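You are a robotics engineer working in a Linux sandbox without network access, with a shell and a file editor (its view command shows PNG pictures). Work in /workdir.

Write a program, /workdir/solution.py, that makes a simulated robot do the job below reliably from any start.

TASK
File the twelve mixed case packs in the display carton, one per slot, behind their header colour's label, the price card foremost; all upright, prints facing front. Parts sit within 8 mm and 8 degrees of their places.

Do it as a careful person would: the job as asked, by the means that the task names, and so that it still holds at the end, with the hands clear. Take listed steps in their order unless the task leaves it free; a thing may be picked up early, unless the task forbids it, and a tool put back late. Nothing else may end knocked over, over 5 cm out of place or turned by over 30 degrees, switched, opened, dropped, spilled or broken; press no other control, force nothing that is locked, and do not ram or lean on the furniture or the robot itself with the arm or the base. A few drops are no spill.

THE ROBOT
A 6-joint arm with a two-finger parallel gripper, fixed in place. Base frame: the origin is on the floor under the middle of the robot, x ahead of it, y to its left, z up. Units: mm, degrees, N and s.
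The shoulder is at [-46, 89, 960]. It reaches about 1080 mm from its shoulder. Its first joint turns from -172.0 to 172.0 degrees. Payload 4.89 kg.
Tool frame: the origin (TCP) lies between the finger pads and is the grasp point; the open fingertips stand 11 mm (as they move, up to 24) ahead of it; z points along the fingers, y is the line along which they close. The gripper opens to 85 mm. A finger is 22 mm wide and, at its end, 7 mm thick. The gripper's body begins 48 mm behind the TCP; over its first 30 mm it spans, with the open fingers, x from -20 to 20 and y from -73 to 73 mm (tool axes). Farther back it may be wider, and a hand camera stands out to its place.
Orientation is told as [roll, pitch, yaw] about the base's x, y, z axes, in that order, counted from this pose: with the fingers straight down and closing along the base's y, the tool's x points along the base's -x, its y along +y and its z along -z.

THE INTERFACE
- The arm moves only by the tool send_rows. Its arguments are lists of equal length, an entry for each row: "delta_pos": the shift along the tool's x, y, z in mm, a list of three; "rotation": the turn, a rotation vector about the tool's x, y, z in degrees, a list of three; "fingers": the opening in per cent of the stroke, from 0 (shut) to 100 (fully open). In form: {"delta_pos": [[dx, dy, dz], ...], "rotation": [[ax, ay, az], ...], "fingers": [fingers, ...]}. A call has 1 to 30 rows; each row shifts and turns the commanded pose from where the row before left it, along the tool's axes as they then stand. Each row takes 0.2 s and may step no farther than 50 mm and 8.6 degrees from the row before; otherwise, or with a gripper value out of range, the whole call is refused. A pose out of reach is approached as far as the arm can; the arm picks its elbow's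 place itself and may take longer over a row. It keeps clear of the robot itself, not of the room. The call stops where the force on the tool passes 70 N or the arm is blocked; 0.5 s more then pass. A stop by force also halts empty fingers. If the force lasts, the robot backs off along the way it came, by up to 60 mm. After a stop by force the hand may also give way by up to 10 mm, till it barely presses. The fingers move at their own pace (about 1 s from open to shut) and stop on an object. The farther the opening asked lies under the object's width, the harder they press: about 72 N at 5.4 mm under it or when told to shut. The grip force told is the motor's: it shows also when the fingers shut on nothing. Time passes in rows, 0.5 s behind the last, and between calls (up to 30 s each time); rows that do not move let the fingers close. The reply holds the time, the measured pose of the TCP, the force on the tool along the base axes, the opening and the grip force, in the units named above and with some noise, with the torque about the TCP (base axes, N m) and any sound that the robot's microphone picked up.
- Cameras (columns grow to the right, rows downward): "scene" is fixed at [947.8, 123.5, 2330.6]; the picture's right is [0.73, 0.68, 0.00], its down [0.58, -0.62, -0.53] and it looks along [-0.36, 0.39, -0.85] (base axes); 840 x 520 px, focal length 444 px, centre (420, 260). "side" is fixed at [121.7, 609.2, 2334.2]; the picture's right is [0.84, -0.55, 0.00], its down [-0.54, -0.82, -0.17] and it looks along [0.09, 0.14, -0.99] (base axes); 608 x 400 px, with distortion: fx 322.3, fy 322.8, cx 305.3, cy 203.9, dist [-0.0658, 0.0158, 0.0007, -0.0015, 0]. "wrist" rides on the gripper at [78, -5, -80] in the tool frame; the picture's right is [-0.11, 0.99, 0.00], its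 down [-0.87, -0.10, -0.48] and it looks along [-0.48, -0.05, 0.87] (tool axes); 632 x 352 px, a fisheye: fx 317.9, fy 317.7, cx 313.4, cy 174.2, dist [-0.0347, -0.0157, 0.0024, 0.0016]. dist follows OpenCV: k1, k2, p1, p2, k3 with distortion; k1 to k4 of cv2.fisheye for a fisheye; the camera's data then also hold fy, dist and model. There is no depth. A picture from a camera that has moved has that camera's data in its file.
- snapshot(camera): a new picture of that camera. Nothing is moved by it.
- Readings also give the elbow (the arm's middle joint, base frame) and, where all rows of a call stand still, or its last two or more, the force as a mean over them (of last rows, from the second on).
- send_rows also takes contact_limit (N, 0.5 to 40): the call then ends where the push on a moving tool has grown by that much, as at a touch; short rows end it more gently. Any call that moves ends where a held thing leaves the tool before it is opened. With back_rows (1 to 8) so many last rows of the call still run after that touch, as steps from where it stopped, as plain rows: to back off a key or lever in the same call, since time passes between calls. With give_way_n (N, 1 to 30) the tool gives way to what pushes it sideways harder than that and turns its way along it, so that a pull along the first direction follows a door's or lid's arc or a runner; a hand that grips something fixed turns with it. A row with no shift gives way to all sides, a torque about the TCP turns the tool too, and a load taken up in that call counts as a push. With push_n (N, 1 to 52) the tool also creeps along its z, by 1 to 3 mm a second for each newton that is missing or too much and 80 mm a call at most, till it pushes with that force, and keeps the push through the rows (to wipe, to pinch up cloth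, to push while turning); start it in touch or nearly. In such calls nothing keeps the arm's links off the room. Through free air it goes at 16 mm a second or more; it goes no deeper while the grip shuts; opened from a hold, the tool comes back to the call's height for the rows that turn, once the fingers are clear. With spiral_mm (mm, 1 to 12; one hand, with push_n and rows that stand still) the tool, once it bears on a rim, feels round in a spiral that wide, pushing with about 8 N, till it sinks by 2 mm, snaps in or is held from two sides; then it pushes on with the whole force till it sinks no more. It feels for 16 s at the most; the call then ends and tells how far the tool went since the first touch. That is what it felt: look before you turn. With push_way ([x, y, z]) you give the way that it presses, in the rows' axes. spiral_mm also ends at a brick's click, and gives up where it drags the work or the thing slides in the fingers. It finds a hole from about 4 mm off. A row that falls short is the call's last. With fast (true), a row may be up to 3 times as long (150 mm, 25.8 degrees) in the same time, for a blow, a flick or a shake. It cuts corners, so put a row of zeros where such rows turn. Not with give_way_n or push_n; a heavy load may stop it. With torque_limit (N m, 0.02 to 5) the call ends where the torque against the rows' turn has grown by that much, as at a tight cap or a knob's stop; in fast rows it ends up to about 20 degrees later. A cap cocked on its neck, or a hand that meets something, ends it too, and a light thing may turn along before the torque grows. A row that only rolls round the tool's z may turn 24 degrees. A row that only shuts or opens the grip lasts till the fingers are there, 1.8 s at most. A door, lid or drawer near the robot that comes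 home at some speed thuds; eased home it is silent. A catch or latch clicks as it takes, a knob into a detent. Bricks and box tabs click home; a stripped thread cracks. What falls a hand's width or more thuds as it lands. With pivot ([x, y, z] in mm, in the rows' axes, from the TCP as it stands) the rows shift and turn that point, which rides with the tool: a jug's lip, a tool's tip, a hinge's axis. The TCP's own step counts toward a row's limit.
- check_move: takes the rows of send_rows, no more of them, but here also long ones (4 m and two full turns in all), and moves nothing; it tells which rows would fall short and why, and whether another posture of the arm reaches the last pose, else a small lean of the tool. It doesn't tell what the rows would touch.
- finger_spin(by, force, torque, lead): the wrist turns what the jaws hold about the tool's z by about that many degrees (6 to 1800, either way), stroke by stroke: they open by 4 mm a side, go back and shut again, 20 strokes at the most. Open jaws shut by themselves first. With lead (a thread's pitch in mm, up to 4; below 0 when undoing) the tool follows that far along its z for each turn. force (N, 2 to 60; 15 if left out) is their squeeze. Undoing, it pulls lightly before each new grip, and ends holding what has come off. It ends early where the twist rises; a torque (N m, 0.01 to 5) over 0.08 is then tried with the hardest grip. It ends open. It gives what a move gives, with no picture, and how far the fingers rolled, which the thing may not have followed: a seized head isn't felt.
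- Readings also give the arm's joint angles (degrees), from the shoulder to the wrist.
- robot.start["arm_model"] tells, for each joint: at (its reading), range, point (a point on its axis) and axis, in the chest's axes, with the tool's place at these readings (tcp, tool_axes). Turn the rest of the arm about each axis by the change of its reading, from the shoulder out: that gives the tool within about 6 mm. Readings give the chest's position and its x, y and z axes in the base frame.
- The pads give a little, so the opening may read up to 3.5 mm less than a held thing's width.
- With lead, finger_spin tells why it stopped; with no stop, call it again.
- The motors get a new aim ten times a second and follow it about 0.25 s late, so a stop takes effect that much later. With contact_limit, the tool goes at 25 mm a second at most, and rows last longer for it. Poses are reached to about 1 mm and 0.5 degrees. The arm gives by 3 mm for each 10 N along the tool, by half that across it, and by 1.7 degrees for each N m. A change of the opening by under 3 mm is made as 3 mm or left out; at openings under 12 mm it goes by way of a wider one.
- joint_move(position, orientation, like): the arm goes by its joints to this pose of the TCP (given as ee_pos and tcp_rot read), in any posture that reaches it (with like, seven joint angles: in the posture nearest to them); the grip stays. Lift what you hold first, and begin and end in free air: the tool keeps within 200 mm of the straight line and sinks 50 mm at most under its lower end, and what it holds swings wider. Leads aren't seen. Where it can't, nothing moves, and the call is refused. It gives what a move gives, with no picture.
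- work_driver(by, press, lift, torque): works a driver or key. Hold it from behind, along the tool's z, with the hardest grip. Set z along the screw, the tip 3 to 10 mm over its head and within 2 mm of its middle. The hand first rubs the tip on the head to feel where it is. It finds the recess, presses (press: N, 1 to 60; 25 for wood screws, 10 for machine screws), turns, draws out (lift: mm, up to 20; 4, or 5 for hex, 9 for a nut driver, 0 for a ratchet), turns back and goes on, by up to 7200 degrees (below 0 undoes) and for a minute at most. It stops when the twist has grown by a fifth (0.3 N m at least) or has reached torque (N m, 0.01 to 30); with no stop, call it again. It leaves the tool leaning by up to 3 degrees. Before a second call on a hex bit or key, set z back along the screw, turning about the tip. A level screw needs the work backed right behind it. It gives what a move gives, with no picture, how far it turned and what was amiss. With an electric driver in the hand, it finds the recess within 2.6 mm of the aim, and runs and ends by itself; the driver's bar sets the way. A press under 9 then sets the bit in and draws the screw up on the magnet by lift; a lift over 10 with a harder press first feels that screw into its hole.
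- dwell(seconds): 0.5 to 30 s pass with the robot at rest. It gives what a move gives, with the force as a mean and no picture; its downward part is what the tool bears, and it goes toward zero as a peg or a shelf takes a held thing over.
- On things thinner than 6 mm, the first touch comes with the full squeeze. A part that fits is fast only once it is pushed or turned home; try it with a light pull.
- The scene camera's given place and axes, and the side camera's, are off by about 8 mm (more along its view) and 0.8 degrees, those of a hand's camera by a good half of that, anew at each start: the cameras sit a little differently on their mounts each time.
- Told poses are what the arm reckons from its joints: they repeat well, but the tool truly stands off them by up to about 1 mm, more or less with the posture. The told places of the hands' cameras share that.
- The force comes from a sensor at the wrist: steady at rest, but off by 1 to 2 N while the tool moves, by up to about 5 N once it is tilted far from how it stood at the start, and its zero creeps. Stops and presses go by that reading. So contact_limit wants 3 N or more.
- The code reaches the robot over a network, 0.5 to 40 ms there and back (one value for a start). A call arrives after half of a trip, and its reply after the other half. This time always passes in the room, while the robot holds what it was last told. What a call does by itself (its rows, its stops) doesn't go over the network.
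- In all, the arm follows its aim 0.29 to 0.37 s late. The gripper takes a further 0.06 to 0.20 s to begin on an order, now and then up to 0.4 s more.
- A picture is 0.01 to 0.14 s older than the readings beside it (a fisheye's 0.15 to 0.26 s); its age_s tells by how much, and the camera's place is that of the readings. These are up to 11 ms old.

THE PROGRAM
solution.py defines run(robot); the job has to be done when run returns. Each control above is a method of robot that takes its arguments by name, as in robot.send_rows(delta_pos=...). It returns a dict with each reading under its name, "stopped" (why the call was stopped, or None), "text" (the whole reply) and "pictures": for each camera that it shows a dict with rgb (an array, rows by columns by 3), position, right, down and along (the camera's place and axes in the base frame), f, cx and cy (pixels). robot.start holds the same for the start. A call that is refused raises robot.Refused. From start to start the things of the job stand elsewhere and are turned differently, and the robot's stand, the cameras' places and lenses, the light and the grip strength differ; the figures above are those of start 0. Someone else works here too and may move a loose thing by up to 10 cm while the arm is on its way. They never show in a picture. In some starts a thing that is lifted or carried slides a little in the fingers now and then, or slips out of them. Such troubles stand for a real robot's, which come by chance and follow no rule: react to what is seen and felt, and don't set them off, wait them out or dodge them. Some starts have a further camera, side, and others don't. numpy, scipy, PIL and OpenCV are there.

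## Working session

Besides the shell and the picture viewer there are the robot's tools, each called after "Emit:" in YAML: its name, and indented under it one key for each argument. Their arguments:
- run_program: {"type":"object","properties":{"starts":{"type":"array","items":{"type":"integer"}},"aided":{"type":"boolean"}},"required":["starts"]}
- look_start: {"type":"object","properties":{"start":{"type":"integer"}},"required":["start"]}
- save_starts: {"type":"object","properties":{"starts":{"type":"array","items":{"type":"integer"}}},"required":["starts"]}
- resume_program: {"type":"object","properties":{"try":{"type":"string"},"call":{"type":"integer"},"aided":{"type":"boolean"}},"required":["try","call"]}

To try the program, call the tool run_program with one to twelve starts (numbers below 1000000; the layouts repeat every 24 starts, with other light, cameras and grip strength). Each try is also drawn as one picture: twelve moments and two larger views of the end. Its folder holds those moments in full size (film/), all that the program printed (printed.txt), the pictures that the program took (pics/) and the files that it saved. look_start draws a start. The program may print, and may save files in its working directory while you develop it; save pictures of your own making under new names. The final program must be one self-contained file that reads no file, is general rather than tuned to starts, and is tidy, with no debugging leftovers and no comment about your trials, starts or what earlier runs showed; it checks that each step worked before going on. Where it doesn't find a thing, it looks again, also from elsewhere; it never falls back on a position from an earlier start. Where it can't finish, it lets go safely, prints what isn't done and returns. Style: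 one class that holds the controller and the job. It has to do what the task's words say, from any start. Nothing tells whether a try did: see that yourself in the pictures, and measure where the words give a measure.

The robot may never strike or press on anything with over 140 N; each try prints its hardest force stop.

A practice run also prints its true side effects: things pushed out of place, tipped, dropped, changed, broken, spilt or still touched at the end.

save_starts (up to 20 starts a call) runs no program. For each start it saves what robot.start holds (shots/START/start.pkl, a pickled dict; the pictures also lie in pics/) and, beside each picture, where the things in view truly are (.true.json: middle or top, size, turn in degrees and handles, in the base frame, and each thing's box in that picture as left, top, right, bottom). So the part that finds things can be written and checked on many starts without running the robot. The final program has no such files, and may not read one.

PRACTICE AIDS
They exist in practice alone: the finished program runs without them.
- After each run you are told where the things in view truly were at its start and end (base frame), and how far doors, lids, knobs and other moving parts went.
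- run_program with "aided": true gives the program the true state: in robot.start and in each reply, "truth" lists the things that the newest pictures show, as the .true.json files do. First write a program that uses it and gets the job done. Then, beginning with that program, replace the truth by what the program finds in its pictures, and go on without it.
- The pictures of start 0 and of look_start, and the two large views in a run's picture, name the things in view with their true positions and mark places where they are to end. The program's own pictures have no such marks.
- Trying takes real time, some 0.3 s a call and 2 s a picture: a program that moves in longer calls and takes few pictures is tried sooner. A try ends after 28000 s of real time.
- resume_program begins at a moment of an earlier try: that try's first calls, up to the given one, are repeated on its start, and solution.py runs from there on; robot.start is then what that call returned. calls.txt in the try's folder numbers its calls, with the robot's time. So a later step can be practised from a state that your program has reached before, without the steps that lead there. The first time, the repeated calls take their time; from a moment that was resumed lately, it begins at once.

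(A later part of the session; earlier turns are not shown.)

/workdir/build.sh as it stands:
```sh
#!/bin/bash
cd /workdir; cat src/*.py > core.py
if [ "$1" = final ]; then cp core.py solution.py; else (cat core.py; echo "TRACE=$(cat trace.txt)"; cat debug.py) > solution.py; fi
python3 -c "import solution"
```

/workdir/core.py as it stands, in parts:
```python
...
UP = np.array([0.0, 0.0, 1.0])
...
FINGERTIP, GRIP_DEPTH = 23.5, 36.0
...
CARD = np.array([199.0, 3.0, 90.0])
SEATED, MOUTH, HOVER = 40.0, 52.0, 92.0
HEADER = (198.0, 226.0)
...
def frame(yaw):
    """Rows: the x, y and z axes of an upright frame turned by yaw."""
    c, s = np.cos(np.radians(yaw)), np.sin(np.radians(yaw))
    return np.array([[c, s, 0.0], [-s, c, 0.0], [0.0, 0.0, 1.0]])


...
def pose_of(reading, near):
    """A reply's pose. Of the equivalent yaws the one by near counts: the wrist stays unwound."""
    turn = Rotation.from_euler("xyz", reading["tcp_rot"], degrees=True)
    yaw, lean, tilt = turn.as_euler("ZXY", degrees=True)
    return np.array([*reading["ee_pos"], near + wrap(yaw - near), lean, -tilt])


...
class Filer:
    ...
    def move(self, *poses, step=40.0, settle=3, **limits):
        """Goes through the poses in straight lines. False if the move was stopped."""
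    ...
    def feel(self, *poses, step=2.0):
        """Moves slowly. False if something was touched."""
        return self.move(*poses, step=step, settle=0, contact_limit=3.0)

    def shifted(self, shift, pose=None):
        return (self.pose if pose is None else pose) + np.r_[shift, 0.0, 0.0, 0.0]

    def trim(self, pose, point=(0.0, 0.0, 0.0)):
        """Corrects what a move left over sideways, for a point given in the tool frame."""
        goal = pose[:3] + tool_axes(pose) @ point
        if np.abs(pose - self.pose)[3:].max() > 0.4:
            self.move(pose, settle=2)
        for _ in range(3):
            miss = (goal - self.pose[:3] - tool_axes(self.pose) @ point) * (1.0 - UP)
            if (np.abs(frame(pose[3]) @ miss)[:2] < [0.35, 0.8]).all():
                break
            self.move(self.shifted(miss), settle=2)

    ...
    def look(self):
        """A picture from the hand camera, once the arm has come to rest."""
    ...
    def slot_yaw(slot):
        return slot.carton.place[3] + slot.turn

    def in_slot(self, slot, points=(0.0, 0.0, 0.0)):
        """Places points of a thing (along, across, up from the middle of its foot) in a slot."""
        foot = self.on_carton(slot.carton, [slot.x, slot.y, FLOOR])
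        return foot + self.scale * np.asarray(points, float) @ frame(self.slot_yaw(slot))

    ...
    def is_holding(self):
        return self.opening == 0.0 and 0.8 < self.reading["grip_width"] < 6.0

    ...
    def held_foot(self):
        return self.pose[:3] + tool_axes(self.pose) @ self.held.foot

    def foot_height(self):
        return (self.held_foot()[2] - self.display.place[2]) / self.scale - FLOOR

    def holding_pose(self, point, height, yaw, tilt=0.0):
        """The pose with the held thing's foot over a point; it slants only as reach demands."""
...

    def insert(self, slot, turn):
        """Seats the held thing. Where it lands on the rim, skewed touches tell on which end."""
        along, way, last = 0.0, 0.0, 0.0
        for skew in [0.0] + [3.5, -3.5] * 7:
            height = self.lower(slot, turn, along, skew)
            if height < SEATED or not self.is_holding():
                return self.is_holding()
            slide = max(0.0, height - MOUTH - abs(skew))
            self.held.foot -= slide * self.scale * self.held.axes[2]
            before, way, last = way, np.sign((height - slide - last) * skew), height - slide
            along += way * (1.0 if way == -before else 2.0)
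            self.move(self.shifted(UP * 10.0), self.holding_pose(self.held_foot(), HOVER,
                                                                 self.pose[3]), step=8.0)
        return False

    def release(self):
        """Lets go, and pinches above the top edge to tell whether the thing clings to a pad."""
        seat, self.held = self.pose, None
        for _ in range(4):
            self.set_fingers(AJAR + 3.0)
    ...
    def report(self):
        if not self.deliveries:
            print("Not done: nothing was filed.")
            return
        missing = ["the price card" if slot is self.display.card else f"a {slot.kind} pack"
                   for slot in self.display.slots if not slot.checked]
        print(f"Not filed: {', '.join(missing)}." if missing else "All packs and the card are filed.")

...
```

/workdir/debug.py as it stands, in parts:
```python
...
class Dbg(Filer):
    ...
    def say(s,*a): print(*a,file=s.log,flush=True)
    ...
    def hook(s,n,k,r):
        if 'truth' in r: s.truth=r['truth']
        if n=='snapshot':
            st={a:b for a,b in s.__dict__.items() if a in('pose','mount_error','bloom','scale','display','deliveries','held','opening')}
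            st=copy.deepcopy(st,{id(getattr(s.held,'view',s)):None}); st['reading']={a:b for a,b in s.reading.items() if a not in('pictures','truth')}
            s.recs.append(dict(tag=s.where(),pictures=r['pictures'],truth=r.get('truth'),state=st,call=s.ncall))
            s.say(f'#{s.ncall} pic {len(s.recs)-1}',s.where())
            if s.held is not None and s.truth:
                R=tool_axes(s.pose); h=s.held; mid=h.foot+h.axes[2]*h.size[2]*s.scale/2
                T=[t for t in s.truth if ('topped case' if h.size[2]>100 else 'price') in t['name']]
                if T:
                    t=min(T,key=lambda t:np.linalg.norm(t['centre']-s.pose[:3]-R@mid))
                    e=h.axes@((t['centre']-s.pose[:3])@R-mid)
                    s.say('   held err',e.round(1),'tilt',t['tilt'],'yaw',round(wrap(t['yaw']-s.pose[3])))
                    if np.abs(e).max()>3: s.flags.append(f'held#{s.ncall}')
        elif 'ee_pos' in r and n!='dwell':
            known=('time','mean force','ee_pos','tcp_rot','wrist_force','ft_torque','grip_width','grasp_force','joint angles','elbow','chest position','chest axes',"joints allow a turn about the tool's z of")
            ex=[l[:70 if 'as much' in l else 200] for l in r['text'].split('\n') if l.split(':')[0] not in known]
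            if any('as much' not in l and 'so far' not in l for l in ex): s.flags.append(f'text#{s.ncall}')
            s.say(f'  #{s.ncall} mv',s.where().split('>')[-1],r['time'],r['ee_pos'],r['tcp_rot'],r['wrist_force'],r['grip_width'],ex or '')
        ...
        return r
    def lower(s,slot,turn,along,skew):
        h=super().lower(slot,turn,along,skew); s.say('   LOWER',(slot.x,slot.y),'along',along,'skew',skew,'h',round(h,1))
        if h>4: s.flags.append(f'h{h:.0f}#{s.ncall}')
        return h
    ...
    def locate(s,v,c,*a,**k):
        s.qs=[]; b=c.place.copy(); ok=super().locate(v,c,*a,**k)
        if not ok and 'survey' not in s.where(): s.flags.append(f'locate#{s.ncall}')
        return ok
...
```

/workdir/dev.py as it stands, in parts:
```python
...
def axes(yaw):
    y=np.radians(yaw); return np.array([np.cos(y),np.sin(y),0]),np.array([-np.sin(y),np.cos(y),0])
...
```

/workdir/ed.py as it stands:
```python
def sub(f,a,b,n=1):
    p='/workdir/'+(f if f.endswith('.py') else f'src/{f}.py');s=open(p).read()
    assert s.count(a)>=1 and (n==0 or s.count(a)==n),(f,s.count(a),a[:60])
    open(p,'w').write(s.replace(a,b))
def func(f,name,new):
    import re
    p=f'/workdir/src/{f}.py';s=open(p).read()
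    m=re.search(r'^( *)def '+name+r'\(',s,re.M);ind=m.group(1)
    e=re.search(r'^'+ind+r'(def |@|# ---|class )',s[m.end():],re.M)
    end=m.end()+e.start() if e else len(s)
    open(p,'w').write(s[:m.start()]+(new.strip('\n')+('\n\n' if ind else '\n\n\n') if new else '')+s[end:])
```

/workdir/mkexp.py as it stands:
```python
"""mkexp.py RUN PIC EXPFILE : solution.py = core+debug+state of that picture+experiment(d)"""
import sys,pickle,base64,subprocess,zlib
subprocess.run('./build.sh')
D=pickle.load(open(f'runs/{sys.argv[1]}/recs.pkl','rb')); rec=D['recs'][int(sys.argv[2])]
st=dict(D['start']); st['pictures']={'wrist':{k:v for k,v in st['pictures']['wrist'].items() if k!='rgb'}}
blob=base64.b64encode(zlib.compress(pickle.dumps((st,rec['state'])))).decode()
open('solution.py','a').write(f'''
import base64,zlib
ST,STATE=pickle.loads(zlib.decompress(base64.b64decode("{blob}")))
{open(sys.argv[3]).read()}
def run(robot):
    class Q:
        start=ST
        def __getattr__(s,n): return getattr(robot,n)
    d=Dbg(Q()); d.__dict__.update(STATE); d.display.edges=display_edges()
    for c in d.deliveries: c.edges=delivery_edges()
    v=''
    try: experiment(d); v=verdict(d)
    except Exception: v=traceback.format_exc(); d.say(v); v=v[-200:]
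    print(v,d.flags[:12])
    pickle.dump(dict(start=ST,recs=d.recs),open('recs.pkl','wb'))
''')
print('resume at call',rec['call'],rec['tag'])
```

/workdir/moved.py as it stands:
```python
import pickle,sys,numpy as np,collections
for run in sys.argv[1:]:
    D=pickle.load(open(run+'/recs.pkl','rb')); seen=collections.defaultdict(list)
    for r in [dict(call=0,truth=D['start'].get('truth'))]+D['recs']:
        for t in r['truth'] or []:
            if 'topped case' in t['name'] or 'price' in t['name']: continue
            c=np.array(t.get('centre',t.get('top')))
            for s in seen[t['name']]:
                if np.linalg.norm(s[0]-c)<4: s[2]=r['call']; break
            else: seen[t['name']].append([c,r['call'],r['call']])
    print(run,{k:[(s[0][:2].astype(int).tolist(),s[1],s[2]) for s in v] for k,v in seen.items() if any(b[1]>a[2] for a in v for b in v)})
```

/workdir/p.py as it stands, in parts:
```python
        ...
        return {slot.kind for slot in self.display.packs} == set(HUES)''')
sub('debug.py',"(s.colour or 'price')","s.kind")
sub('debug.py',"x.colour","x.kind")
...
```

```bash
cd /workdir && cat > tmp/e3.py <<'EOF'
import sys; sys.path.insert(0,'/workdir')
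from ed import *
sub('a_head','SEATED, MOUTH, HOVER = 40.0, 52.0, 92.0','MOUTH, HOVER = 52.0, 94.0')
sub('b_arm','[0.35, 0.8]','[0.45, 0.9]')
sub('b_arm','''    def shifted(''','''    def sink(self, goal):
        """Moves down so gently that a touch won't shift the held thing. False if it touched.

        The force is noisy at this level, so a touch counts only when it is felt a second time.
        """
        felt = np.inf
        for limit in (1.2, 1.2, 1.25, 1.3, 1.4, 1.5, 1.7, 2.0, 2.5, 3.0):
            if self.move(goal, step=0.6, settle=0, contact_limit=limit):
                return True
            if -2.5 < self.pose[2] - felt < 1.2:
                break
            felt = self.pose[2]
            self.move(self.shifted(UP * 9.0), settle=0)
        return False

    def shifted(''')
func('f_job','lower','''
    def lower(self, slot, turn, along, skew, slide):
        """Lowers the held thing till it touches. At the mouth, one corner is raised by skew."""
        self.locate(self.look(), slot.carton)
        yaw = self.slot_yaw(slot) + turn

        def at(height, raised=0.0):
            tilt = 2.0 * raised / slot.size[0]
            point = self.in_slot(slot) + (along - tilt * slide) * frame(yaw)[0]
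            return self.holding_pose(point, min(height, HOVER), yaw, np.degrees(tilt))

        mouth = MOUTH + slide
        near = at(mouth + 9.0, skew)
        if self.is_holding() and self.move(at(HOVER, skew)) and self.sink(near):
            self.trim(near, self.held.foot)
            offset = self.pose - near
            if self.sink(at(mouth - 11.0, skew) + offset):
                self.feel(at(mouth - 17.0) + offset, at(-4.0) + offset)
        return self.foot_height()
''')
func('f_job','insert','''
    def insert(self, slot, turn):
        """Seats the held thing. Where it lands on the rim, skewed touches tell on which end.

        It may have slid in the fingers, but by less than the grip's depth: so a touch below
        that height is the slot's floor.
        """
        along, way, last, slide = 0.0, 0.0, 0.0, 0.0
        for skew in [0.0] + [2.7, -2.7] * 8:
            height = self.lower(slot, turn, along, skew, slide)
            if height * self.scale < GRIP_DEPTH or not self.is_holding():
                return self.is_holding()
            before, way, last = way, np.sign((height - last) * skew), height
            along += way * (1.0 if way == -before else 2.0)
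            slide = max(0.0, height - MOUTH)
            self.move(self.shifted(UP * 8.0),
                      self.holding_pose(self.held_foot(), HOVER, self.pose[3]), step=8.0)
        return False
''')
sub('debug.py','def lower(s,slot,turn,along,skew):\n        h=super().lower(slot,turn,along,skew)','def lower(s,slot,turn,along,skew,slide):\n        h=super().lower(slot,turn,along,skew,slide)')
sub('debug.py',"if h>4: s.flags","if h>9: s.flags")
sub('debug.py',"if np.abs(e).max()>3: s.flags","if np.abs(e[:2]).max()>2.5: s.flags")
EOF
python3 tmp/e3.py; cat > x2.py <<'EOF'
def experiment(d):
    d.reading=d.robot.dwell(seconds=.5); d.pose=pose_of(d.reading,d.pose[3])
    slot=min(d.display.slots,key=lambda s:np.linalg.norm(d.in_slot(s)-d.held_foot())); turn=180*round((d.pose[3]-d.slot_yaw(slot))/180)
    f0=d.held.foot.copy()
    for e in (0,3,-3,6,-7):
        d.held.foot=f0+e*d.held.axes[0]; d.say('OFFSET',e)
        print(e,d.insert(slot,turn))
        d.move(d.shifted(UP*(HOVER-d.foot_height())*d.scale),step=10)
EOF
python3 mkexp.py 017_start20 79 x2.py
```

```text
resume at call 409 file>transfer>insert>lower>lower
```

Emit:
resume_program:
  try: "017_start20"
  call: 409
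  aided: true

```text
start 20: the program ran to its end; ended at 1355 s after 232 calls; force stops 0; side effects: filed a3 is still touched; picture: runs/020_start20/film.png
truly, at the start (base frame, mm): yellow-topped case pack middle [311.0, 816.0, 882.0], turned 49.0 degrees; teal-topped case pack middle [339.0, 792.0, 882.0], turned 49.0 degrees; pink-topped case pack middle [366.0, 768.0, 882.0], turned 49.0 degrees; pink-topped case pack middle [394.0, 744.0, 882.0], turned 49.0 degrees; yellow-topped case pack middle [422.0, 720.0, 882.0], turned 49.0 degrees; teal-topped case pack middle [449.0, 697.0, 882.0], turned 49.0 degrees; pink-topped case pack middle [809.0, 330.0, 882.0], turned -132.0 degrees; yellow-topped case pack middle [782.0, 355.0, 882.0], turned -132.0 degrees; teal-topped case pack middle [755.0, 379.0, 882.0], turned -132.0 degrees; yellow-topped case pack middle [868.0, 277.0, 882.0], turned -132.0 degrees; teal-topped case pack middle [837.0, 305.0, 882.0], turned -132.0 degrees; pink-topped case pack middle [895.0, 252.0, 882.0], turned -132.0 degrees; price card middle [765.0, 249.0, 804.0], turned -42.0 degrees
truly, at the end (base frame, mm): yellow-topped case pack middle [311.0, 816.0, 882.0], turned 49.0 degrees; teal-topped case pack middle [339.0, 792.0, 882.0], turned 49.0 degrees; pink-topped case pack middle [576.0, 506.0, 978.0], turned -42.0 degrees; pink-topped case pack middle [598.0, 533.0, 882.0], turned -41.0 degrees; yellow-topped case pack middle [515.0, 615.0, 882.0], turned -42.0 degrees; teal-topped case pack middle [657.0, 426.0, 882.0], turned -42.0 degrees; pink-topped case pack middle [618.0, 554.0, 882.0], turned -42.0 degrees; yellow-topped case pack middle [536.0, 640.0, 882.0], turned -42.0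 degrees; teal-topped case pack middle [709.0, 483.0, 882.0], turned -42.0 degrees; yellow-topped case pack middle [868.0, 277.0, 882.0], turned -132.0 degrees; teal-topped case pack middle [687.0, 457.0, 882.0], turned -42.0 degrees; pink-topped case pack middle [895.0, 252.0, 882.0], turned -132.0 degrees; price card middle [534.0, 460.0, 804.0], turned -41.0 degrees; display carton middle [581.0, 514.0, 781.0], turned -42.0 degrees; packed phone case middle [767.0, 671.0, 756.0], turned -51.0 degrees; empty yellow-topped sleeve middle [663.0, 762.0, 752.0]
0 True
3 True
-3 True
6 True
-7 True
VERDICT BAD 8 worst 6.4 [('yello', 286, 91, 2), ('teal-', 481, 91, 2), ('pink-', 97, 0, 1), ('yello', 489, -90, 1)] ['h54#16', 'held#34', 'h54#43', 'held#46', 'h65#55', 'held#58', 'h52#66', 'held#69', 'h57#82', 'held#85', 'held#107', 'h55#115']
```

```bash
cd /workdir && cat > ins.py <<'EOF'
import sys,re
for run in sys.argv[1:]:
    row=''
    for l in open(run+'/log.txt'):
        l=l.rstrip()
        if l.startswith('OFFSET'): print(l)
        if 'held err' in l: row=l[12:l.index(']')+1]
        if 'search' in l and 'err' in l: row+=' d'+l[l.index('err')+3:l.index('2nd')]
        if ' mv ' in l and 'as much' in l: row+=' '+l.split()[2][0]+re.search(r'\[.*?, .*?, (.*?)\]',l)[1]
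        if 'LOWER' in l: print(row,l[l.index('along'):])
EOF
python3 ins.py runs/020_start20
```

```text
OFFSET 0
[-1.3  0.  -4.5] d [-0.1  1.1 -0.   0.2]  s1091.0 s1092.5 s1060.6 s1052.5 s1052.8 along 0.0 skew 0.0 h 54.1
[-0.9 -0.6 -4.9] d [-0.2  1.3 -0.   0.2]  s1071.3 l999.7 along 0.0 skew 2.7 h 4.8
OFFSET 3
[-3.4 -0.2 -4.8] d [-1.1  0.7 -0.   0.2]  s1086.4 s1053.0 s1052.9 along 0.0 skew 0.0 h 54.2
[-3.7  0.3 -5.3] d [-1.   0.5 -0.   0.2]  s1088.0 s1084.8 s1062.9 s1063.9 along 0.0 skew 2.7 h 64.9
[-3.8  0.3 -5.2] d [-1.1  0.6 -0.   0.2]  s1055.3 l1051.0 along 2.0 skew -2.7 h 52.5
[-4.5  0.1 -4.9] d [-1.   0.7 -0.   0.2]  s1055.2 s1057.2 s1061.3 s1055.4 s1055.2 along 4.0 skew 2.7 h 56.8
[-4.2 -0.3 -4.4] d [-0.8  0.7 -0.   0.2]  l1000.5 along 6.0 skew -2.7 h 5.6
OFFSET -3
[ 1.4  0.  -5. ] d [-0.2  1.2 -0.   0.3]  l1000.2 along 0.0 skew 0.0 h 5.3
OFFSET 6
[-7.3  0.6 -4.8] d [-0.2  1.2 -0.   0.3]  s1052.7 s1053.8 along 0.0 skew 0.0 h 55.1
[-7.   0.  -4.8] d [-0.3  1.  -0.   0.2]  s1079.9 s1055.0 s1055.0 along 0.0 skew 2.7 h 56.8
[-7.7 -0.4 -4.4] d [-0.1  1.3 -0.   0.2]  s1049.3 s1049.4 along 2.0 skew -2.7 h 51.0
[-7.4  0.4 -4.2] d [-0.1  0.9 -0.   0.2]  s1055.1 s1055.1 along 4.0 skew 2.7 h 56.9
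[-7.4 -0.1 -4.4] d [-0.2  1.1 -0.   0.2]  s1088.1 s1089.5 s1082.9 s1048.7 s1049.1 along 6.0 skew -2.7 h 50.8
[-7.8  0.4 -4.7] d [-0.1  1.3 -0.   0.3]  l1000.2 along 8.0 skew 2.7 h 5.3
OFFSET -7
[ 5.5 -0.4 -4.7] d [-0.8  0.5 -0.   0.3]  s1092.7 s1089.0 s1094.1 s1076.0 s1054.2 s1058.6 s1054.2 s1054.1 along 0.0 skew 0.0 h 55.4
[ 5.2 -0.4 -4.8] d [-1.1  0.7 -0.   0.3]  s1050.7 s1050.6 along 0.0 skew 2.7 h 52.1
[ 5.7  0.5 -4.5] d [-0.9  0.4 -0.   0.3]  s1090.2 s1044.7 s1038.3 s1042.8 s1051.0 l1000.7 along -2.0 skew -2.7 h 5.8
```

```bash
cd /workdir && python3 - <<'EOF'
from ed import *
sub('b_arm','(1.2, 1.2, 1.25, 1.3, 1.4, 1.5, 1.7, 2.0, 2.5, 3.0)','(1.3, 1.3, 1.3, 1.4, 1.4, 1.5, 1.7, 2.0, 2.5, 3.0)')
sub('b_arm','-2.5 < self.pose[2] - felt < 1.2','-2.0 < self.pose[2] - felt < 0.8')
sub('f_job','''        mouth = MOUTH + slide
        near = at(mouth + 9.0, skew)
''','''        near, inside = at(MOUTH + slide + 9.0, skew), at(MOUTH + slide - 11.0, skew)
''')
sub('f_job','''            if self.sink(at(mouth - 11.0, skew) + offset):
                self.feel(at(mouth - 17.0) + offset, at(-4.0) + offset)
''','''            if self.sink(inside + offset) and self.sink(at(MOUTH - 17.0) + offset):
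                self.feel(at(-4.0) + offset)
''')
sub('f_job','''        print(f"Not filed: {', '.join(missing)}." if missing else "All packs and the card are filed.")''','''        print(f"Not filed: {', '.join(missing)}." if missing else "Everything is filed.")''')
EOF
./build.sh; cat runs/017_start22/printed.txt | cut -c1-200; python3 moved.py runs/017* | cut -c1-200
```

```text
All packs and the card are filed.
VERDICT OK 13 worst 4.4 [] []
runs/017_start16 {}
runs/017_start18 {}
runs/017_start19 {}
runs/017_start20 {'display carton': [([580, 514], 4, 578), ([588, 520], 592, 603)]}
runs/017_start21 {}
runs/017_start22 {}
runs/017_start23 {}
runs/017_start5 {}
```

Emit:
run_program:
  starts: [20,28,31,35,44,53,66,115]
  aided: true

```text
start 20: the program ran to its end; ended at 1198 s after 602 calls; force stops 0; side effects: none; picture: runs/021_start20/film.png
truly, at the start (base frame, mm): yellow-topped case pack middle [311.0, 816.0, 882.0], turned 49.0 degrees; teal-topped case pack middle [339.0, 792.0, 882.0], turned 49.0 degrees; pink-topped case pack middle [366.0, 768.0, 882.0], turned 49.0 degrees; pink-topped case pack middle [394.0, 744.0, 882.0], turned 49.0 degrees; yellow-topped case pack middle [422.0, 720.0, 882.0], turned 49.0 degrees; teal-topped case pack middle [449.0, 697.0, 882.0], turned 49.0 degrees; pink-topped case pack middle [809.0, 330.0, 882.0], turned -132.0 degrees; yellow-topped case pack middle [782.0, 355.0, 882.0], turned -132.0 degrees; teal-topped case pack middle [755.0, 379.0, 882.0], turned -132.0 degrees; yellow-topped case pack middle [868.0, 277.0, 882.0], turned -132.0 degrees; teal-topped case pack middle [837.0, 305.0, 882.0], turned -132.0 degrees; pink-topped case pack middle [895.0, 252.0,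 882.0], turned -132.0 degrees; price card middle [765.0, 249.0, 804.0], turned -42.0 degrees
truly, at the end (base frame, mm): yellow-topped case pack middle [487.0, 585.0, 882.0], turned -42.0 degrees; teal-topped case pack middle [638.0, 405.0, 882.0], turned -42.0 degrees; pink-topped case pack middle [573.0, 507.0, 882.0], turned -42.0 degrees; pink-topped case pack middle [601.0, 535.0, 882.0], turned -42.0 degrees; yellow-topped case pack middle [512.0, 614.0, 882.0], turned -42.0 degrees; teal-topped case pack middle [663.0, 432.0, 882.0], turned -42.0 degrees; pink-topped case pack middle [619.0, 557.0, 882.0], turned -42.0 degrees; yellow-topped case pack middle [532.0, 637.0, 882.0], turned -42.0 degrees; teal-topped case pack middle [706.0, 478.0, 882.0], turned -42.0 degrees; yellow-topped case pack middle [464.0, 560.0, 882.0], turned -42.0 degrees; teal-topped case pack middle [684.0, 456.0, 882.0], turned -42.0 degrees; pink-topped case pack middle [553.0, 487.0, 882.0], turned -42.0 degrees; price card middle [533.0, 463.0, 804.0], turned -42.0 degrees; display carton middle [581.0, 515.0, 781.0], turned -42.0 degrees
Everything is filed.
VERDICT OK 13 worst 4.8 [] ['text#149', 'LOST#149', 'h52#310', 'h61#467']

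start 28: the program ran to its end; ended at 1166 s after 592 calls; force stops 0; side effects: none; picture: runs/021_start28/film.png
truly, at the start (base frame, mm): yellow-topped case pack middle [496.0, 770.0, 868.0], turned 39.0 degrees; teal-topped case pack middle [514.0, 748.0, 868.0], turned 39.0 degrees; pink-topped case pack middle [539.0, 717.0, 868.0], turned 39.0 degrees; pink-topped case pack middle [556.0, 695.0, 868.0], turned 39.0 degrees; yellow-topped case pack middle [578.0, 668.0, 868.0], turned 39.0 degrees; teal-topped case pack middle [599.0, 642.0, 868.0], turned 39.0 degrees; pink-topped case pack middle [826.0, 286.0, 868.0], turned -140.0 degrees; yellow-topped case pack middle [852.0, 256.0, 868.0], turned -140.0 degrees; teal-topped case pack middle [870.0, 234.0, 868.0], turned -140.0 degrees; yellow-topped case pack middle [917.0, 178.0, 868.0], turned 40.0 degrees; teal-topped case pack middle [939.0, 152.0, 868.0], turned -140.0 degrees; pink-topped case pack middle [895.0, 204.0, 868.0], turned 40.0 degrees; price card middle [818.0, 165.0, 795.0], turned -50.0 degrees
truly, at the end (base frame, mm): yellow-topped case pack middle [626.0, 528.0, 868.0], turned -51.0 degrees; teal-topped case pack middle [755.0, 353.0, 868.0], turned -51.0 degrees; pink-topped case pack middle [668.0, 423.0, 868.0], turned -51.0 degrees; pink-topped case pack middle [692.0, 443.0, 868.0], turned -51.0 degrees; yellow-topped case pack middle [645.0, 542.0, 868.0], turned -51.0 degrees; teal-topped case pack middle [780.0, 373.0, 867.0], turned -51.0 degrees; pink-topped case pack middle [736.0, 479.0, 868.0], turned -51.0 degrees; yellow-topped case pack middle [676.0, 569.0, 868.0], turned -51.0 degrees; teal-topped case pack middle [806.0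, 393.0, 868.0], turned -51.0 degrees; yellow-topped case pack middle [596.0, 505.0, 868.0], turned -51.0 degrees; teal-topped case pack middle [732.0, 335.0, 868.0], turned -51.0 degrees; pink-topped case pack middle [718.0, 463.0, 868.0], turned -51.0 degrees; price card middle [646.0, 405.0, 795.0], turned -51.0 degrees; display carton middle [697.0, 446.0, 774.0], turned -51.0 degrees; delivery carton middle [869.0, 207.0, 774.0], turned -50.0 degrees
Everything is filed.
VERDICT OK 13 worst 5.8 [] ['h49#387', 'h53#397', 'h55#567']

start 31: the program ran to its end; ended at 1145 s after 560 calls; force stops 0; side effects: none; picture: runs/021_start31/film.png
truly, at the start (base frame, mm): yellow-topped case pack middle [822.0, 232.0, 890.0], turned -134.0 degrees; teal-topped case pack middle [412.0, 672.0, 890.0], turned 43.0 degrees; pink-topped case pack middle [769.0, 283.0, 890.0], turned -134.0 degrees; pink-topped case pack middle [742.0, 309.0, 890.0], turned -134.0 degrees; yellow-topped case pack middle [361.0, 726.0, 890.0], turned 43.0 degrees; teal-topped case pack middle [437.0, 646.0, 890.0], turned 43.0 degrees; pink-topped case pack middle [849.0, 207.0, 890.0], turned -134.0 degrees; yellow-topped case pack middle [387.0, 699.0, 890.0], turned 43.0 degrees; teal-topped case pack middle [311.0, 779.0, 890.0], turned 43.0 degrees; yellow-topped case pack middle [796.0, 258.0, 890.0], turned -134.0 degrees; teal-topped case pack middle [875.0, 181.0, 890.0], turned -134.0 degrees; pink-topped case pack middle [336.0, 752.0, 890.0], turned 43.0 degrees; price card middle [749.0, 177.0, 812.0], turned -44.0 degrees; display carton middle [585.0, 467.0, 789.0], turned -46.0 degrees
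truly, at the end (base frame, mm): yellow-topped case pack middle [525.0, 573.0, 890.0], turned -46.0 degrees; teal-topped case pack middle [689.0, 402.0, 890.0], turned -46.0 degrees; pink-topped case pack middle [604.0, 485.0, 890.0], turned -46.0 degrees; pink-topped case pack middle [632.0, 511.0, 890.0], turned -46.0 degrees; yellow-topped case pack middle [470.0, 521.0, 890.0], turned -46.0 degrees; teal-topped case pack middle [707.0, 421.0, 890.0], turned -46.0 degrees; pink-topped case pack middle [551.0, 436.0, 890.0], turned -46.0 degrees; yellow-topped case pack middle [501.0, 549.0, 890.0], turned -47.0 degrees; teal-topped case pack middle [659.0, 374.0, 890.0], turned -46.0 degrees; yellow-topped case pack middle [547.0, 591.0, 890.0], turned -46.0 degrees; teal-topped case pack middle [635.0, 351.0, 890.0], turned -46.0 degrees; pink-topped case pack middle [579.0, 461.0, 890.0], turned -46.0 degrees; price card middle [534.0, 419.0, 812.0], turned -46.0 degrees; display carton middle [585.0, 467.0, 789.0], turned -46.0 degrees
Everything is filed.
VERDICT OK 13 worst 4.6 [] ['held#332', 'h49#339', 'h46#350']

start 35: the program ran to its end; ended at 1435 s after 692 calls; force stops 0; side effects: none; picture: runs/021_start35/film.png
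truly, at the start (base frame, mm): yellow-topped case pack middle [393.0, 761.0, 884.0], turned -145.0 degrees; teal-topped case pack middle [357.0, 813.0, 884.0], turned 35.0 degrees; pink-topped case pack middle [417.0, 728.0, 884.0], turned 35.0 degrees; pink-topped case pack middle [336.0, 841.0, 884.0], turned -145.0 degrees; yellow-topped case pack middle [377.0, 785.0, 884.0], turned 35.0 degrees; teal-topped case pack middle [433.0, 705.0, 884.0], turned 35.0 degrees; pink-topped case pack middle [855.0, 319.0, 884.0], turned 39.0 degrees; yellow-topped case pack middle [829.0, 351.0, 884.0], turned 39.0 degrees; teal-topped case pack middle [899.0, 266.0, 884.0], turned -141.0 degrees; yellow-topped case pack middle [785.0, 405.0, 884.0], turned 40.0 degrees; teal-topped case pack middle [811.0, 373.0, 884.0], turned -141.0 degrees; pink-topped case pack middle [877.0, 293.0, 884.0], turned 39.0 degrees; price card middle [775.0, 281.0, 810.0], turned -51.0 degrees; delivery carton middle [370.0, 762.0, 788.0], turned -55.0 degrees
truly, at the end (base frame, mm): yellow-topped case pack middle [521.0, 614.0, 884.0], turned -41.0 degrees; teal-topped case pack middle [688.0, 469.0, 884.0], turned -41.0 degrees; pink-topped case pack middle [629.0, 568.0, 884.0], turned -41.0 degrees; pink-topped case pack middle [603.0, 541.0, 884.0], turned -41.0 degrees; yellow-topped case pack middle [498.0, 591.0, 884.0], turned -41.0 degrees; teal-topped case pack middle [710.0, 495.0, 884.0], turned -41.0 degrees; pink-topped case pack middle [645.0, 588.0, 884.0], turned -41.0 degrees; yellow-topped case pack middle [542.0, 639.0, 884.0], turned -41.0 degrees; teal-topped case pack middle [667.0, 445.0, 884.0], turned -41.0 degrees; yellow-topped case pack middle [561.0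, 660.0, 884.0], turned -41.0 degrees; teal-topped case pack middle [731.0, 519.0, 884.0], turned -41.0 degrees; pink-topped case pack middle [579.0, 515.0, 884.0], turned -41.0 degrees; price card middle [564.0, 496.0, 810.0], turned -41.0 degrees; display carton middle [609.0, 547.0, 788.0], turned -41.0 degrees; delivery carton middle [827.0, 324.0, 788.0], turned -51.0 degrees
Everything is filed.
VERDICT OK 13 worst 5.1 [] ['h92#359', 'h40#468', 'h77#595', 'h52#617']

start 44: the program ran to its end; ended at 1419 s after 697 calls; force stops 0; side effects: none; picture: runs/021_start44/film.png
truly, at the start (base frame, mm): yellow-topped case pack middle [311.0, 816.0, 882.0], turned 49.0 degrees; teal-topped case pack middle [339.0, 792.0, 882.0], turned 49.0 degrees; pink-topped case pack middle [366.0, 768.0, 882.0], turned 49.0 degrees; pink-topped case pack middle [394.0, 744.0, 882.0], turned 49.0 degrees; yellow-topped case pack middle [422.0, 720.0, 882.0], turned 49.0 degrees; teal-topped case pack middle [449.0, 697.0, 882.0], turned 49.0 degrees; pink-topped case pack middle [809.0, 330.0, 882.0], turned -132.0 degrees; yellow-topped case pack middle [783.0, 354.0, 882.0], turned -132.0 degrees; teal-topped case pack middle [755.0, 379.0, 882.0], turned -132.0 degrees; yellow-topped case pack middle [868.0, 277.0, 882.0], turned -132.0 degrees; teal-topped case pack middle [841.0, 301.0, 882.0], turned -132.0 degrees; pink-topped case pack middle [895.0, 252.0, 882.0], turned -132.0 degrees; price card middle [765.0, 249.0, 804.0], turned -42.0 degrees; delivery carton middle [365.0, 744.0, 781.0], turned -41.0 degrees
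truly, at the end (base frame, mm): yellow-topped case pack middle [487.0, 584.0, 882.0], turned -42.0 degrees; teal-topped case pack middle [641.0, 404.0, 882.0], turned -43.0 degrees; pink-topped case pack middle [578.0, 510.0, 882.0], turned -42.0 degrees; pink-topped case pack middle [595.0, 531.0, 882.0], turned -42.0 degrees; yellow-topped case pack middle [514.0, 613.0, 882.0], turned -42.0 degrees; teal-topped case pack middle [661.0, 427.0, 882.0], turned -42.0 degrees; pink-topped case pack middle [622.0, 563.0, 882.0], turned -42.0 degrees; yellow-topped case pack middle [536.0, 642.0, 882.0], turned -42.0 degrees; teal-topped case pack middle [710.0, 485.0, 882.0], turned -42.0 degrees; yellow-topped case pack middle [462.0, 560.0, 882.0], turned -42.0 degrees; teal-topped case pack middle [685.0, 457.0, 882.0], turned -42.0 degrees; pink-topped case pack middle [549.0, 481.0, 882.0], turned -42.0 degrees; price card middle [532.0, 462.0, 804.0], turned -42.0 degrees; display carton middle [580.0, 514.0, 781.0], turned -42.0 degrees
Everything is filed.
VERDICT OK 13 worst 6.5 [] ['h75#164', 'h82#173', 'held#176', 'h50#193', 'h46#214', 'h51#226', 'held#229', 'h46#237', 'h54#378', 'h74#386', 'h84#393', 'locate#678']

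start 53: the program ran to its end; ended at 1143 s after 568 calls; force stops 0; side effects: none; picture: runs/021_start53/film.png
truly, at the start (base frame, mm): yellow-topped case pack middle [228.0, 764.0, 876.0], turned 45.0 degrees; teal-topped case pack middle [177.0, 815.0, 876.0], turned 45.0 degrees; pink-topped case pack middle [770.0, 303.0, 876.0], turned -133.0 degrees; pink-topped case pack middle [151.0, 841.0, 876.0], turned 45.0 degrees; yellow-topped case pack middle [202.0, 790.0, 876.0], turned 45.0 degrees; teal-topped case pack middle [689.0, 376.0, 876.0], turned -132.0 degrees; pink-topped case pack middle [280.0, 712.0, 876.0], turned 45.0 degrees; yellow-topped case pack middle [658.0, 404.0, 876.0], turned -132.0 degrees; teal-topped case pack middle [255.0, 737.0, 876.0], turned 45.0 degrees; yellow-topped case pack middle [740.0, 330.0, 876.0], turned -132.0 degrees; teal-topped case pack middle [713.0, 354.0, 876.0], turned -132.0 degrees; pink-topped case pack middle [632.0, 428.0, 876.0], turned -132.0 degrees; price card middle [641.0, 298.0, 798.0], turned -42.0 degrees; display carton middle [456.0, 563.0, 775.0], turned -42.0 degrees; delivery carton middle [199.0, 765.0, 775.0], turned -45.0 degrees
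truly, at the end (base frame, mm): yellow-topped case pack middle [385.0, 658.0, 876.0], turned -42.0 degrees; teal-topped case pack middle [511.0, 451.0, 876.0], turned -42.0 degrees; pink-topped case pack middle [427.0, 534.0, 876.0], turned -42.0 degrees; pink-topped case pack middle [448.0, 556.0, 876.0], turned -42.0 degrees; yellow-topped case pack middle [365.0, 638.0, 876.0], turned -42.0 degrees; teal-topped case pack middle [584.0, 531.0, 876.0], turned -42.0 degrees; pink-topped case pack middle [474.0, 584.0, 876.0], turned -42.0 degrees; yellow-topped case pack middle [409.0, 687.0, 876.0], turned -43.0 degrees; teal-topped case pack middle [537.0, 478.0, 876.0], turned -42.0 degrees; yellow-topped case pack middle [339.0, 607.0, 876.0], turned -42.0 degrees; teal-topped case pack middle [559.0, 503.0, 876.0], turned -42.0 degrees; pink-topped case pack middle [497.0, 608.0, 876.0], turned -42.0 degrees; price card middle [409.0, 510.0, 798.0], turned -42.0 degrees; display carton middle [456.0, 563.0, 775.0], turned -42.0 degrees
Everything is filed.
VERDICT OK 13 worst 4.8 [] ['h52#85', 'h49#97']

start 66: the program ran to its end; ended at 1049 s after 548 calls; force stops 0; side effects: none; picture: runs/021_start66/film.png
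truly, at the start (base frame, mm): yellow-topped case pack middle [278.0, 752.0, 859.0], turned 30.0 degrees; teal-topped case pack middle [294.0, 725.0, 859.0], turned 30.0 degrees; pink-topped case pack middle [246.0, 807.0, 859.0], turned 30.0 degrees; pink-topped case pack middle [310.0, 698.0, 859.0], turned 30.0 degrees; yellow-topped case pack middle [262.0, 780.0, 859.0], turned 30.0 degrees; teal-topped case pack middle [230.0, 834.0, 859.0], turned 30.0 degrees; pink-topped case pack middle [677.0, 387.0, 859.0], turned -132.0 degrees; yellow-topped case pack middle [771.0, 304.0, 859.0], turned -132.0 degrees; teal-topped case pack middle [724.0, 346.0, 859.0], turned -132.0 degrees; yellow-topped case pack middle [747.0, 325.0, 859.0], turned -132.0 degrees; teal-topped case pack middle [700.0, 367.0, 859.0], turned -132.0 degrees; pink-topped case pack middle [794.0, 283.0, 859.0], turned -132.0 degrees; price card middle [686.0, 275.0, 792.0], turned -42.0 degrees; display carton middle [503.0, 527.0, 772.0], turned -33.0 degrees; delivery carton middle [254.0, 760.0, 772.0], turned -60.0 degrees
truly, at the end (base frame, mm): yellow-topped case pack middle [433.0, 603.0, 859.0], turned -33.0 degrees; teal-topped case pack middle [587.0, 468.0, 859.0], turned -33.0 degrees; pink-topped case pack middle [499.0, 518.0, 859.0], turned -33.0 degrees; pink-topped case pack middle [518.0, 547.0, 859.0], turned -33.0 degrees; yellow-topped case pack middle [416.0, 576.0, 859.0], turned -34.0 degrees; teal-topped case pack middle [567.0, 439.0, 859.0], turned -33.0 degrees; pink-topped case pack middle [535.0, 572.0, 859.0], turned -34.0 degrees; yellow-topped case pack middle [398.0, 549.0, 859.0], turned -33.0 degrees; teal-topped case pack middle [599.0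, 488.0, 859.0], turned -33.0 degrees; yellow-topped case pack middle [446.0, 624.0, 859.0], turned -33.0 degrees; teal-topped case pack middle [619.0, 517.0, 859.0], turned -33.0 degrees; pink-topped case pack middle [482.0, 493.0, 859.0], turned -33.0 degrees; price card middle [470.0, 476.0, 792.0], turned -33.0 degrees; display carton middle [504.0, 527.0, 772.0], turned -33.0 degrees
Everything is filed.
VERDICT OK 13 worst 4.7 [] ['locate#531']

start 115: the program ran to its end; ended at 1207 s after 603 calls; force stops 0; side effects: none; picture: runs/021_start115/film.png
truly, at the start (base frame, mm): yellow-topped case pack middle [860.0, 202.0, 862.0], turned -143.0 degrees; teal-topped case pack middle [884.0, 171.0, 862.0], turned -143.0 degrees; pink-topped case pack middle [422.0, 672.0, 862.0], turned 38.0 degrees; pink-topped case pack middle [442.0, 646.0, 862.0], turned 38.0 degrees; yellow-topped case pack middle [919.0, 124.0, 862.0], turned 37.0 degrees; teal-topped case pack middle [482.0, 595.0, 862.0], turned 38.0 degrees; pink-topped case pack middle [462.0, 621.0, 862.0], turned -142.0 degrees; yellow-topped case pack middle [845.0, 224.0, 862.0], turned -143.0 degrees; teal-topped case pack middle [385.0, 719.0, 862.0], turned 38.0 degrees; yellow-topped case pack middle [822.0, 254.0, 862.0], turned 37.0 degrees; teal-topped case pack middle [900.0, 150.0, 862.0], turned -143.0 degrees; pink-topped case pack middle [401.0, 698.0, 862.0], turned -142.0 degrees; price card middle [807.0, 138.0, 792.0], turned -53.0 degrees; delivery carton middle [420.0, 646.0, 772.0], turned -52.0 degrees
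truly, at the end (base frame, mm): yellow-topped case pack middle [522.0, 468.0, 862.0], turned -47.0 degrees; teal-topped case pack middle [669.0, 319.0, 862.0], turned -47.0 degrees; pink-topped case pack middle [598.0, 395.0, 862.0], turned -46.0 degrees; pink-topped case pack middle [617.0, 412.0, 862.0], turned -46.0 degrees; yellow-topped case pack middle [500.0, 444.0, 862.0], turned -47.0 degrees; teal-topped case pack middle [713.0, 358.0, 862.0], turned -47.0 degrees; pink-topped case pack middle [643.0, 438.0, 862.0], turned -47.0 degrees; yellow-topped case pack middle [548.0, 493.0, 862.0], turned -47.0 degrees; teal-topped case pack middle [692.0, 339.0, 862.0], turned -47.0 degrees; yellow-topped case pack middle [568.0, 511.0, 862.0], turned -47.0 degrees; teal-topped case pack middle [649.0, 297.0, 862.0], turned -46.0 degrees; pink-topped case pack middle [577.0, 372.0, 862.0], turned -46.0 degrees; price card middle [558.0, 351.0, 814.0], turned -46.0 degrees; display carton middle [602.0, 398.0, 772.0], turned -47.0 degrees; delivery carton middle [420.0, 646.0, 772.0], turned -52.0 degrees
Everything is filed.
VERDICT BAD 12 worst 4.7 [('price', 23, 0, 10)] ['h40#160', 'h43#170', 'h39#181', 'h42#191', 'h32#203', 'text#371', 'LOST#371']
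```

```bash
cd /workdir && for s in 115 44 35 31; do echo == $s $(grep -h "   grip " runs/021_start$s/log.txt | head -1); python3 ins.py runs/021_start$s | awk '$NF>9 || prev>9 {print} {prev=$NF}' | sed 's/  */ /g; s/ s\([0-9]*\)\.[0-9]/ \1/g' | cut -c1-170; done; sed -n '/^#15[0-9] .*lower/,/LOWER/p' runs/021_start115/log.txt | cut -c1-120
```

```text
== 115 grip 1.9 51.6 tilt 0
[-2.1 0.6 -7.8] d [-0.7 -0.7 -0.6 0.6] 866 866 along 0.0 skew 0.0 h 39.8
[-1.8 0.4 -8.3] d [-0.7 -0.9 -0.6 0.6] 867 867 along 0.0 skew 2.7 h 42.9
[-1.7 0.4 -8.1] d [-0.7 -0.7 -0.6 0.6] 865 865 along 2.0 skew -2.7 h 39.1
[-2.2 0.3 -8.2] d [-0.6 -1. -0.6 0.5] 866 866 along 4.0 skew 2.7 h 42.2
[-2. 0.7 -7.9] d [-0.6 -0.8 -0.6 0.6] l858.1 along 6.0 skew -2.7 h 31.7
[ 0.3 0.7 -1.7] d [ 0.5 -0.9 -0.6 0.6] l964.5 along 0.0 skew 0.0 h 3.4
== 44 grip 1.9 31.5 tilt 0
[ 1.6 -0.3 1.3] d [ 0.5 -1. -0.8 -0.2] 1072 1076 1076 along 0.0 skew 0.0 h 75.4
[2.2 0.3 1.2] d [ 0.6 -0.7 -0.8 -0.3] 1082 1083 along 0.0 skew 2.7 h 81.7
[ 2.7 -0.5 0.8] d [ 0.6 -0.9 -0.8 -0.3] 1095 1049 1053 1048 1049 along 2.0 skew -2.7 h 49.7
[ 2.1 -0.2 0.9] d [ 0.7 -0.6 -0.8 -0.2] 1087 1092 1045 1051 1044 1044 along 4.0 skew 2.7 h 46.1
[2. 0.1 0.6] d [ 0.5 -0.7 -0.8 -0.3] 1050 1050 along 3.0 skew -2.7 h 51.4
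[ 2.7 -0.1 0.9] d [ 0.7 -0.7 -0.8 -0.2] 1062 1045 1044 along 1.0 skew 2.7 h 46.1
[ 2.4 -0. 0.7] d [ 0.6 -0.8 -0.8 -0.3] 1089 1091 1047 1041 1051 l995.5 along -1.0 skew -2.7 h 0.3
[0.4 0.6 0.7] d [ 0.5 -0.1 -0.8 -0.3] 1045 1052 1055 1054 along 0.0 skew 0.0 h 54.2
[0.5 0.9 0.6] d [ 0.5 -0.3 -0.8 -0.3] 1076 1075 along 0.0 skew 2.7 h 74.1
[1.1 0.3 0.7] d [ 0.1 -0.2 -0.8 -0.3] 1087 1086 along 2.0 skew -2.7 h 83.6
[0.5 0.3 0.4] d [ 0.4 -0.2 -0.8 -0.3] 1050 1046 1043 1034 l995.9 along 1.0 skew 2.7 h -0.1
== 35 grip 2.0 37.2 tilt 0
[0.9 0.3 0.2] d [-0.7 0.6 0.1 -0.1] 1086 1088 1087 along 0.0 skew 0.0 h 92.4
[ 0.4 -0.2 -0.9] d [-0.5 0.5 0.1 -0.1] 1076 1081 1088 1082 1071 1055 1060 1065 1037 1042 l993.4 along 0.0 skew 2.7 h 0.6
[-0.2 0.5 -0.6] d [-0.6 0.7 0.1 -0.1] 1030 1034 1034 along 0.0 skew 0.0 h 40.1
[ 0.2 0.4 -0.6] d [-0.5 1. 0.1 -0.1] 1051 1036 l993.1 along 0.0 skew 2.7 h -0.1
[0.4 0.4 0.2] d [-1. 0.4 0.1 -0.1] 1065 1069 1073 1072 along 0.0 skew 0.0 h 76.9
[-0.2 0. -0.2] d [-0.8 0.4 0.1 -0. ] 1084 1092 1099 1104 1111 1047 1046 along 0.0 skew 2.7 h 51.6
[ 0.1 0.4 -0.2] d [-1.2 0.6 0.1 -0.1] 1041 1031 l994.0 along -2.0 skew -2.7 h 0.4
== 31 grip 2.1 83.8 tilt 0
[2.5 0.3 0. ] d [ 0.9 -0.3 -1.3 -0.6] 1060 1060 along 0.0 skew 0.0 h 48.9
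[ 2.1 0.4 -0.4] d [ 0.7 -0.2 -1.3 -0.6] 1057 1057 along 0.0 skew 2.7 h 46.1
[ 2.3 0.1 -0.2] d [ 0.7 -0.1 -1.3 -0.6] l1007.4 along -2.0 skew -2.7 h 0.4
#152 pic 33 file>file>transfer>insert>lower>lower
   held err [-2.1  0.6 -7.8] tilt 10 yaw 0
   search dis 0.86 moved [ 0.1  0.2  0.  -0.1] err [-0.7 -0.7 -0.6  0.6] 2nd 0.41
  #153 mv lower 267.4 [512.1, 398.8, 917.8] [0.0, 0.1, -46.2] [0.4, 0.2, 0.1] 2.7 
  #154 mv sink 274.1 [511.8, 399.1, 900.3] [0.0, 0.1, -46.2] [0.3, 0.3, -0.6] 2.7 
  #155 mv sink 279.4 [511.9, 399.1, 886.3] [0.0, 0.1, -46.2] [0.2, 0.3, -0.1] 2.7 
  #156 mv sink 286.1 [512.1, 399.5, 868.1] [0.0, 0.1, -46.2] [-0.1, 0.0, -0.4] 2.7 
  #157 mv sink 287.4 [512.2, 399.2, 866.4] [0.0, 0.1, -46.2] [0.0, 0.3, -0.3] 2.7 
  #158 mv sink 288.6 [512.3, 399.3, 866.0] [0.0, 0.1, -46.2] [-0.1, 0.4, -0.2] 2.7 ['stopped in row 3: the force on the 
  #159 mv sink 289.5 [512.1, 399.4, 874.9] [0.0, 0.1, -46.2] [0.2, 0.3, -0.4] 2.7 
  #160 mv sink 293.6 [512.4, 399.6, 866.1] [0.0, 0.1, -46.2] [-0.1, 0.4, -0.2] 2.7 ['stopped in row 18: the force on the
   LOWER (0.0, -66.0) along 0.0 skew 0.0 h 39.8
```

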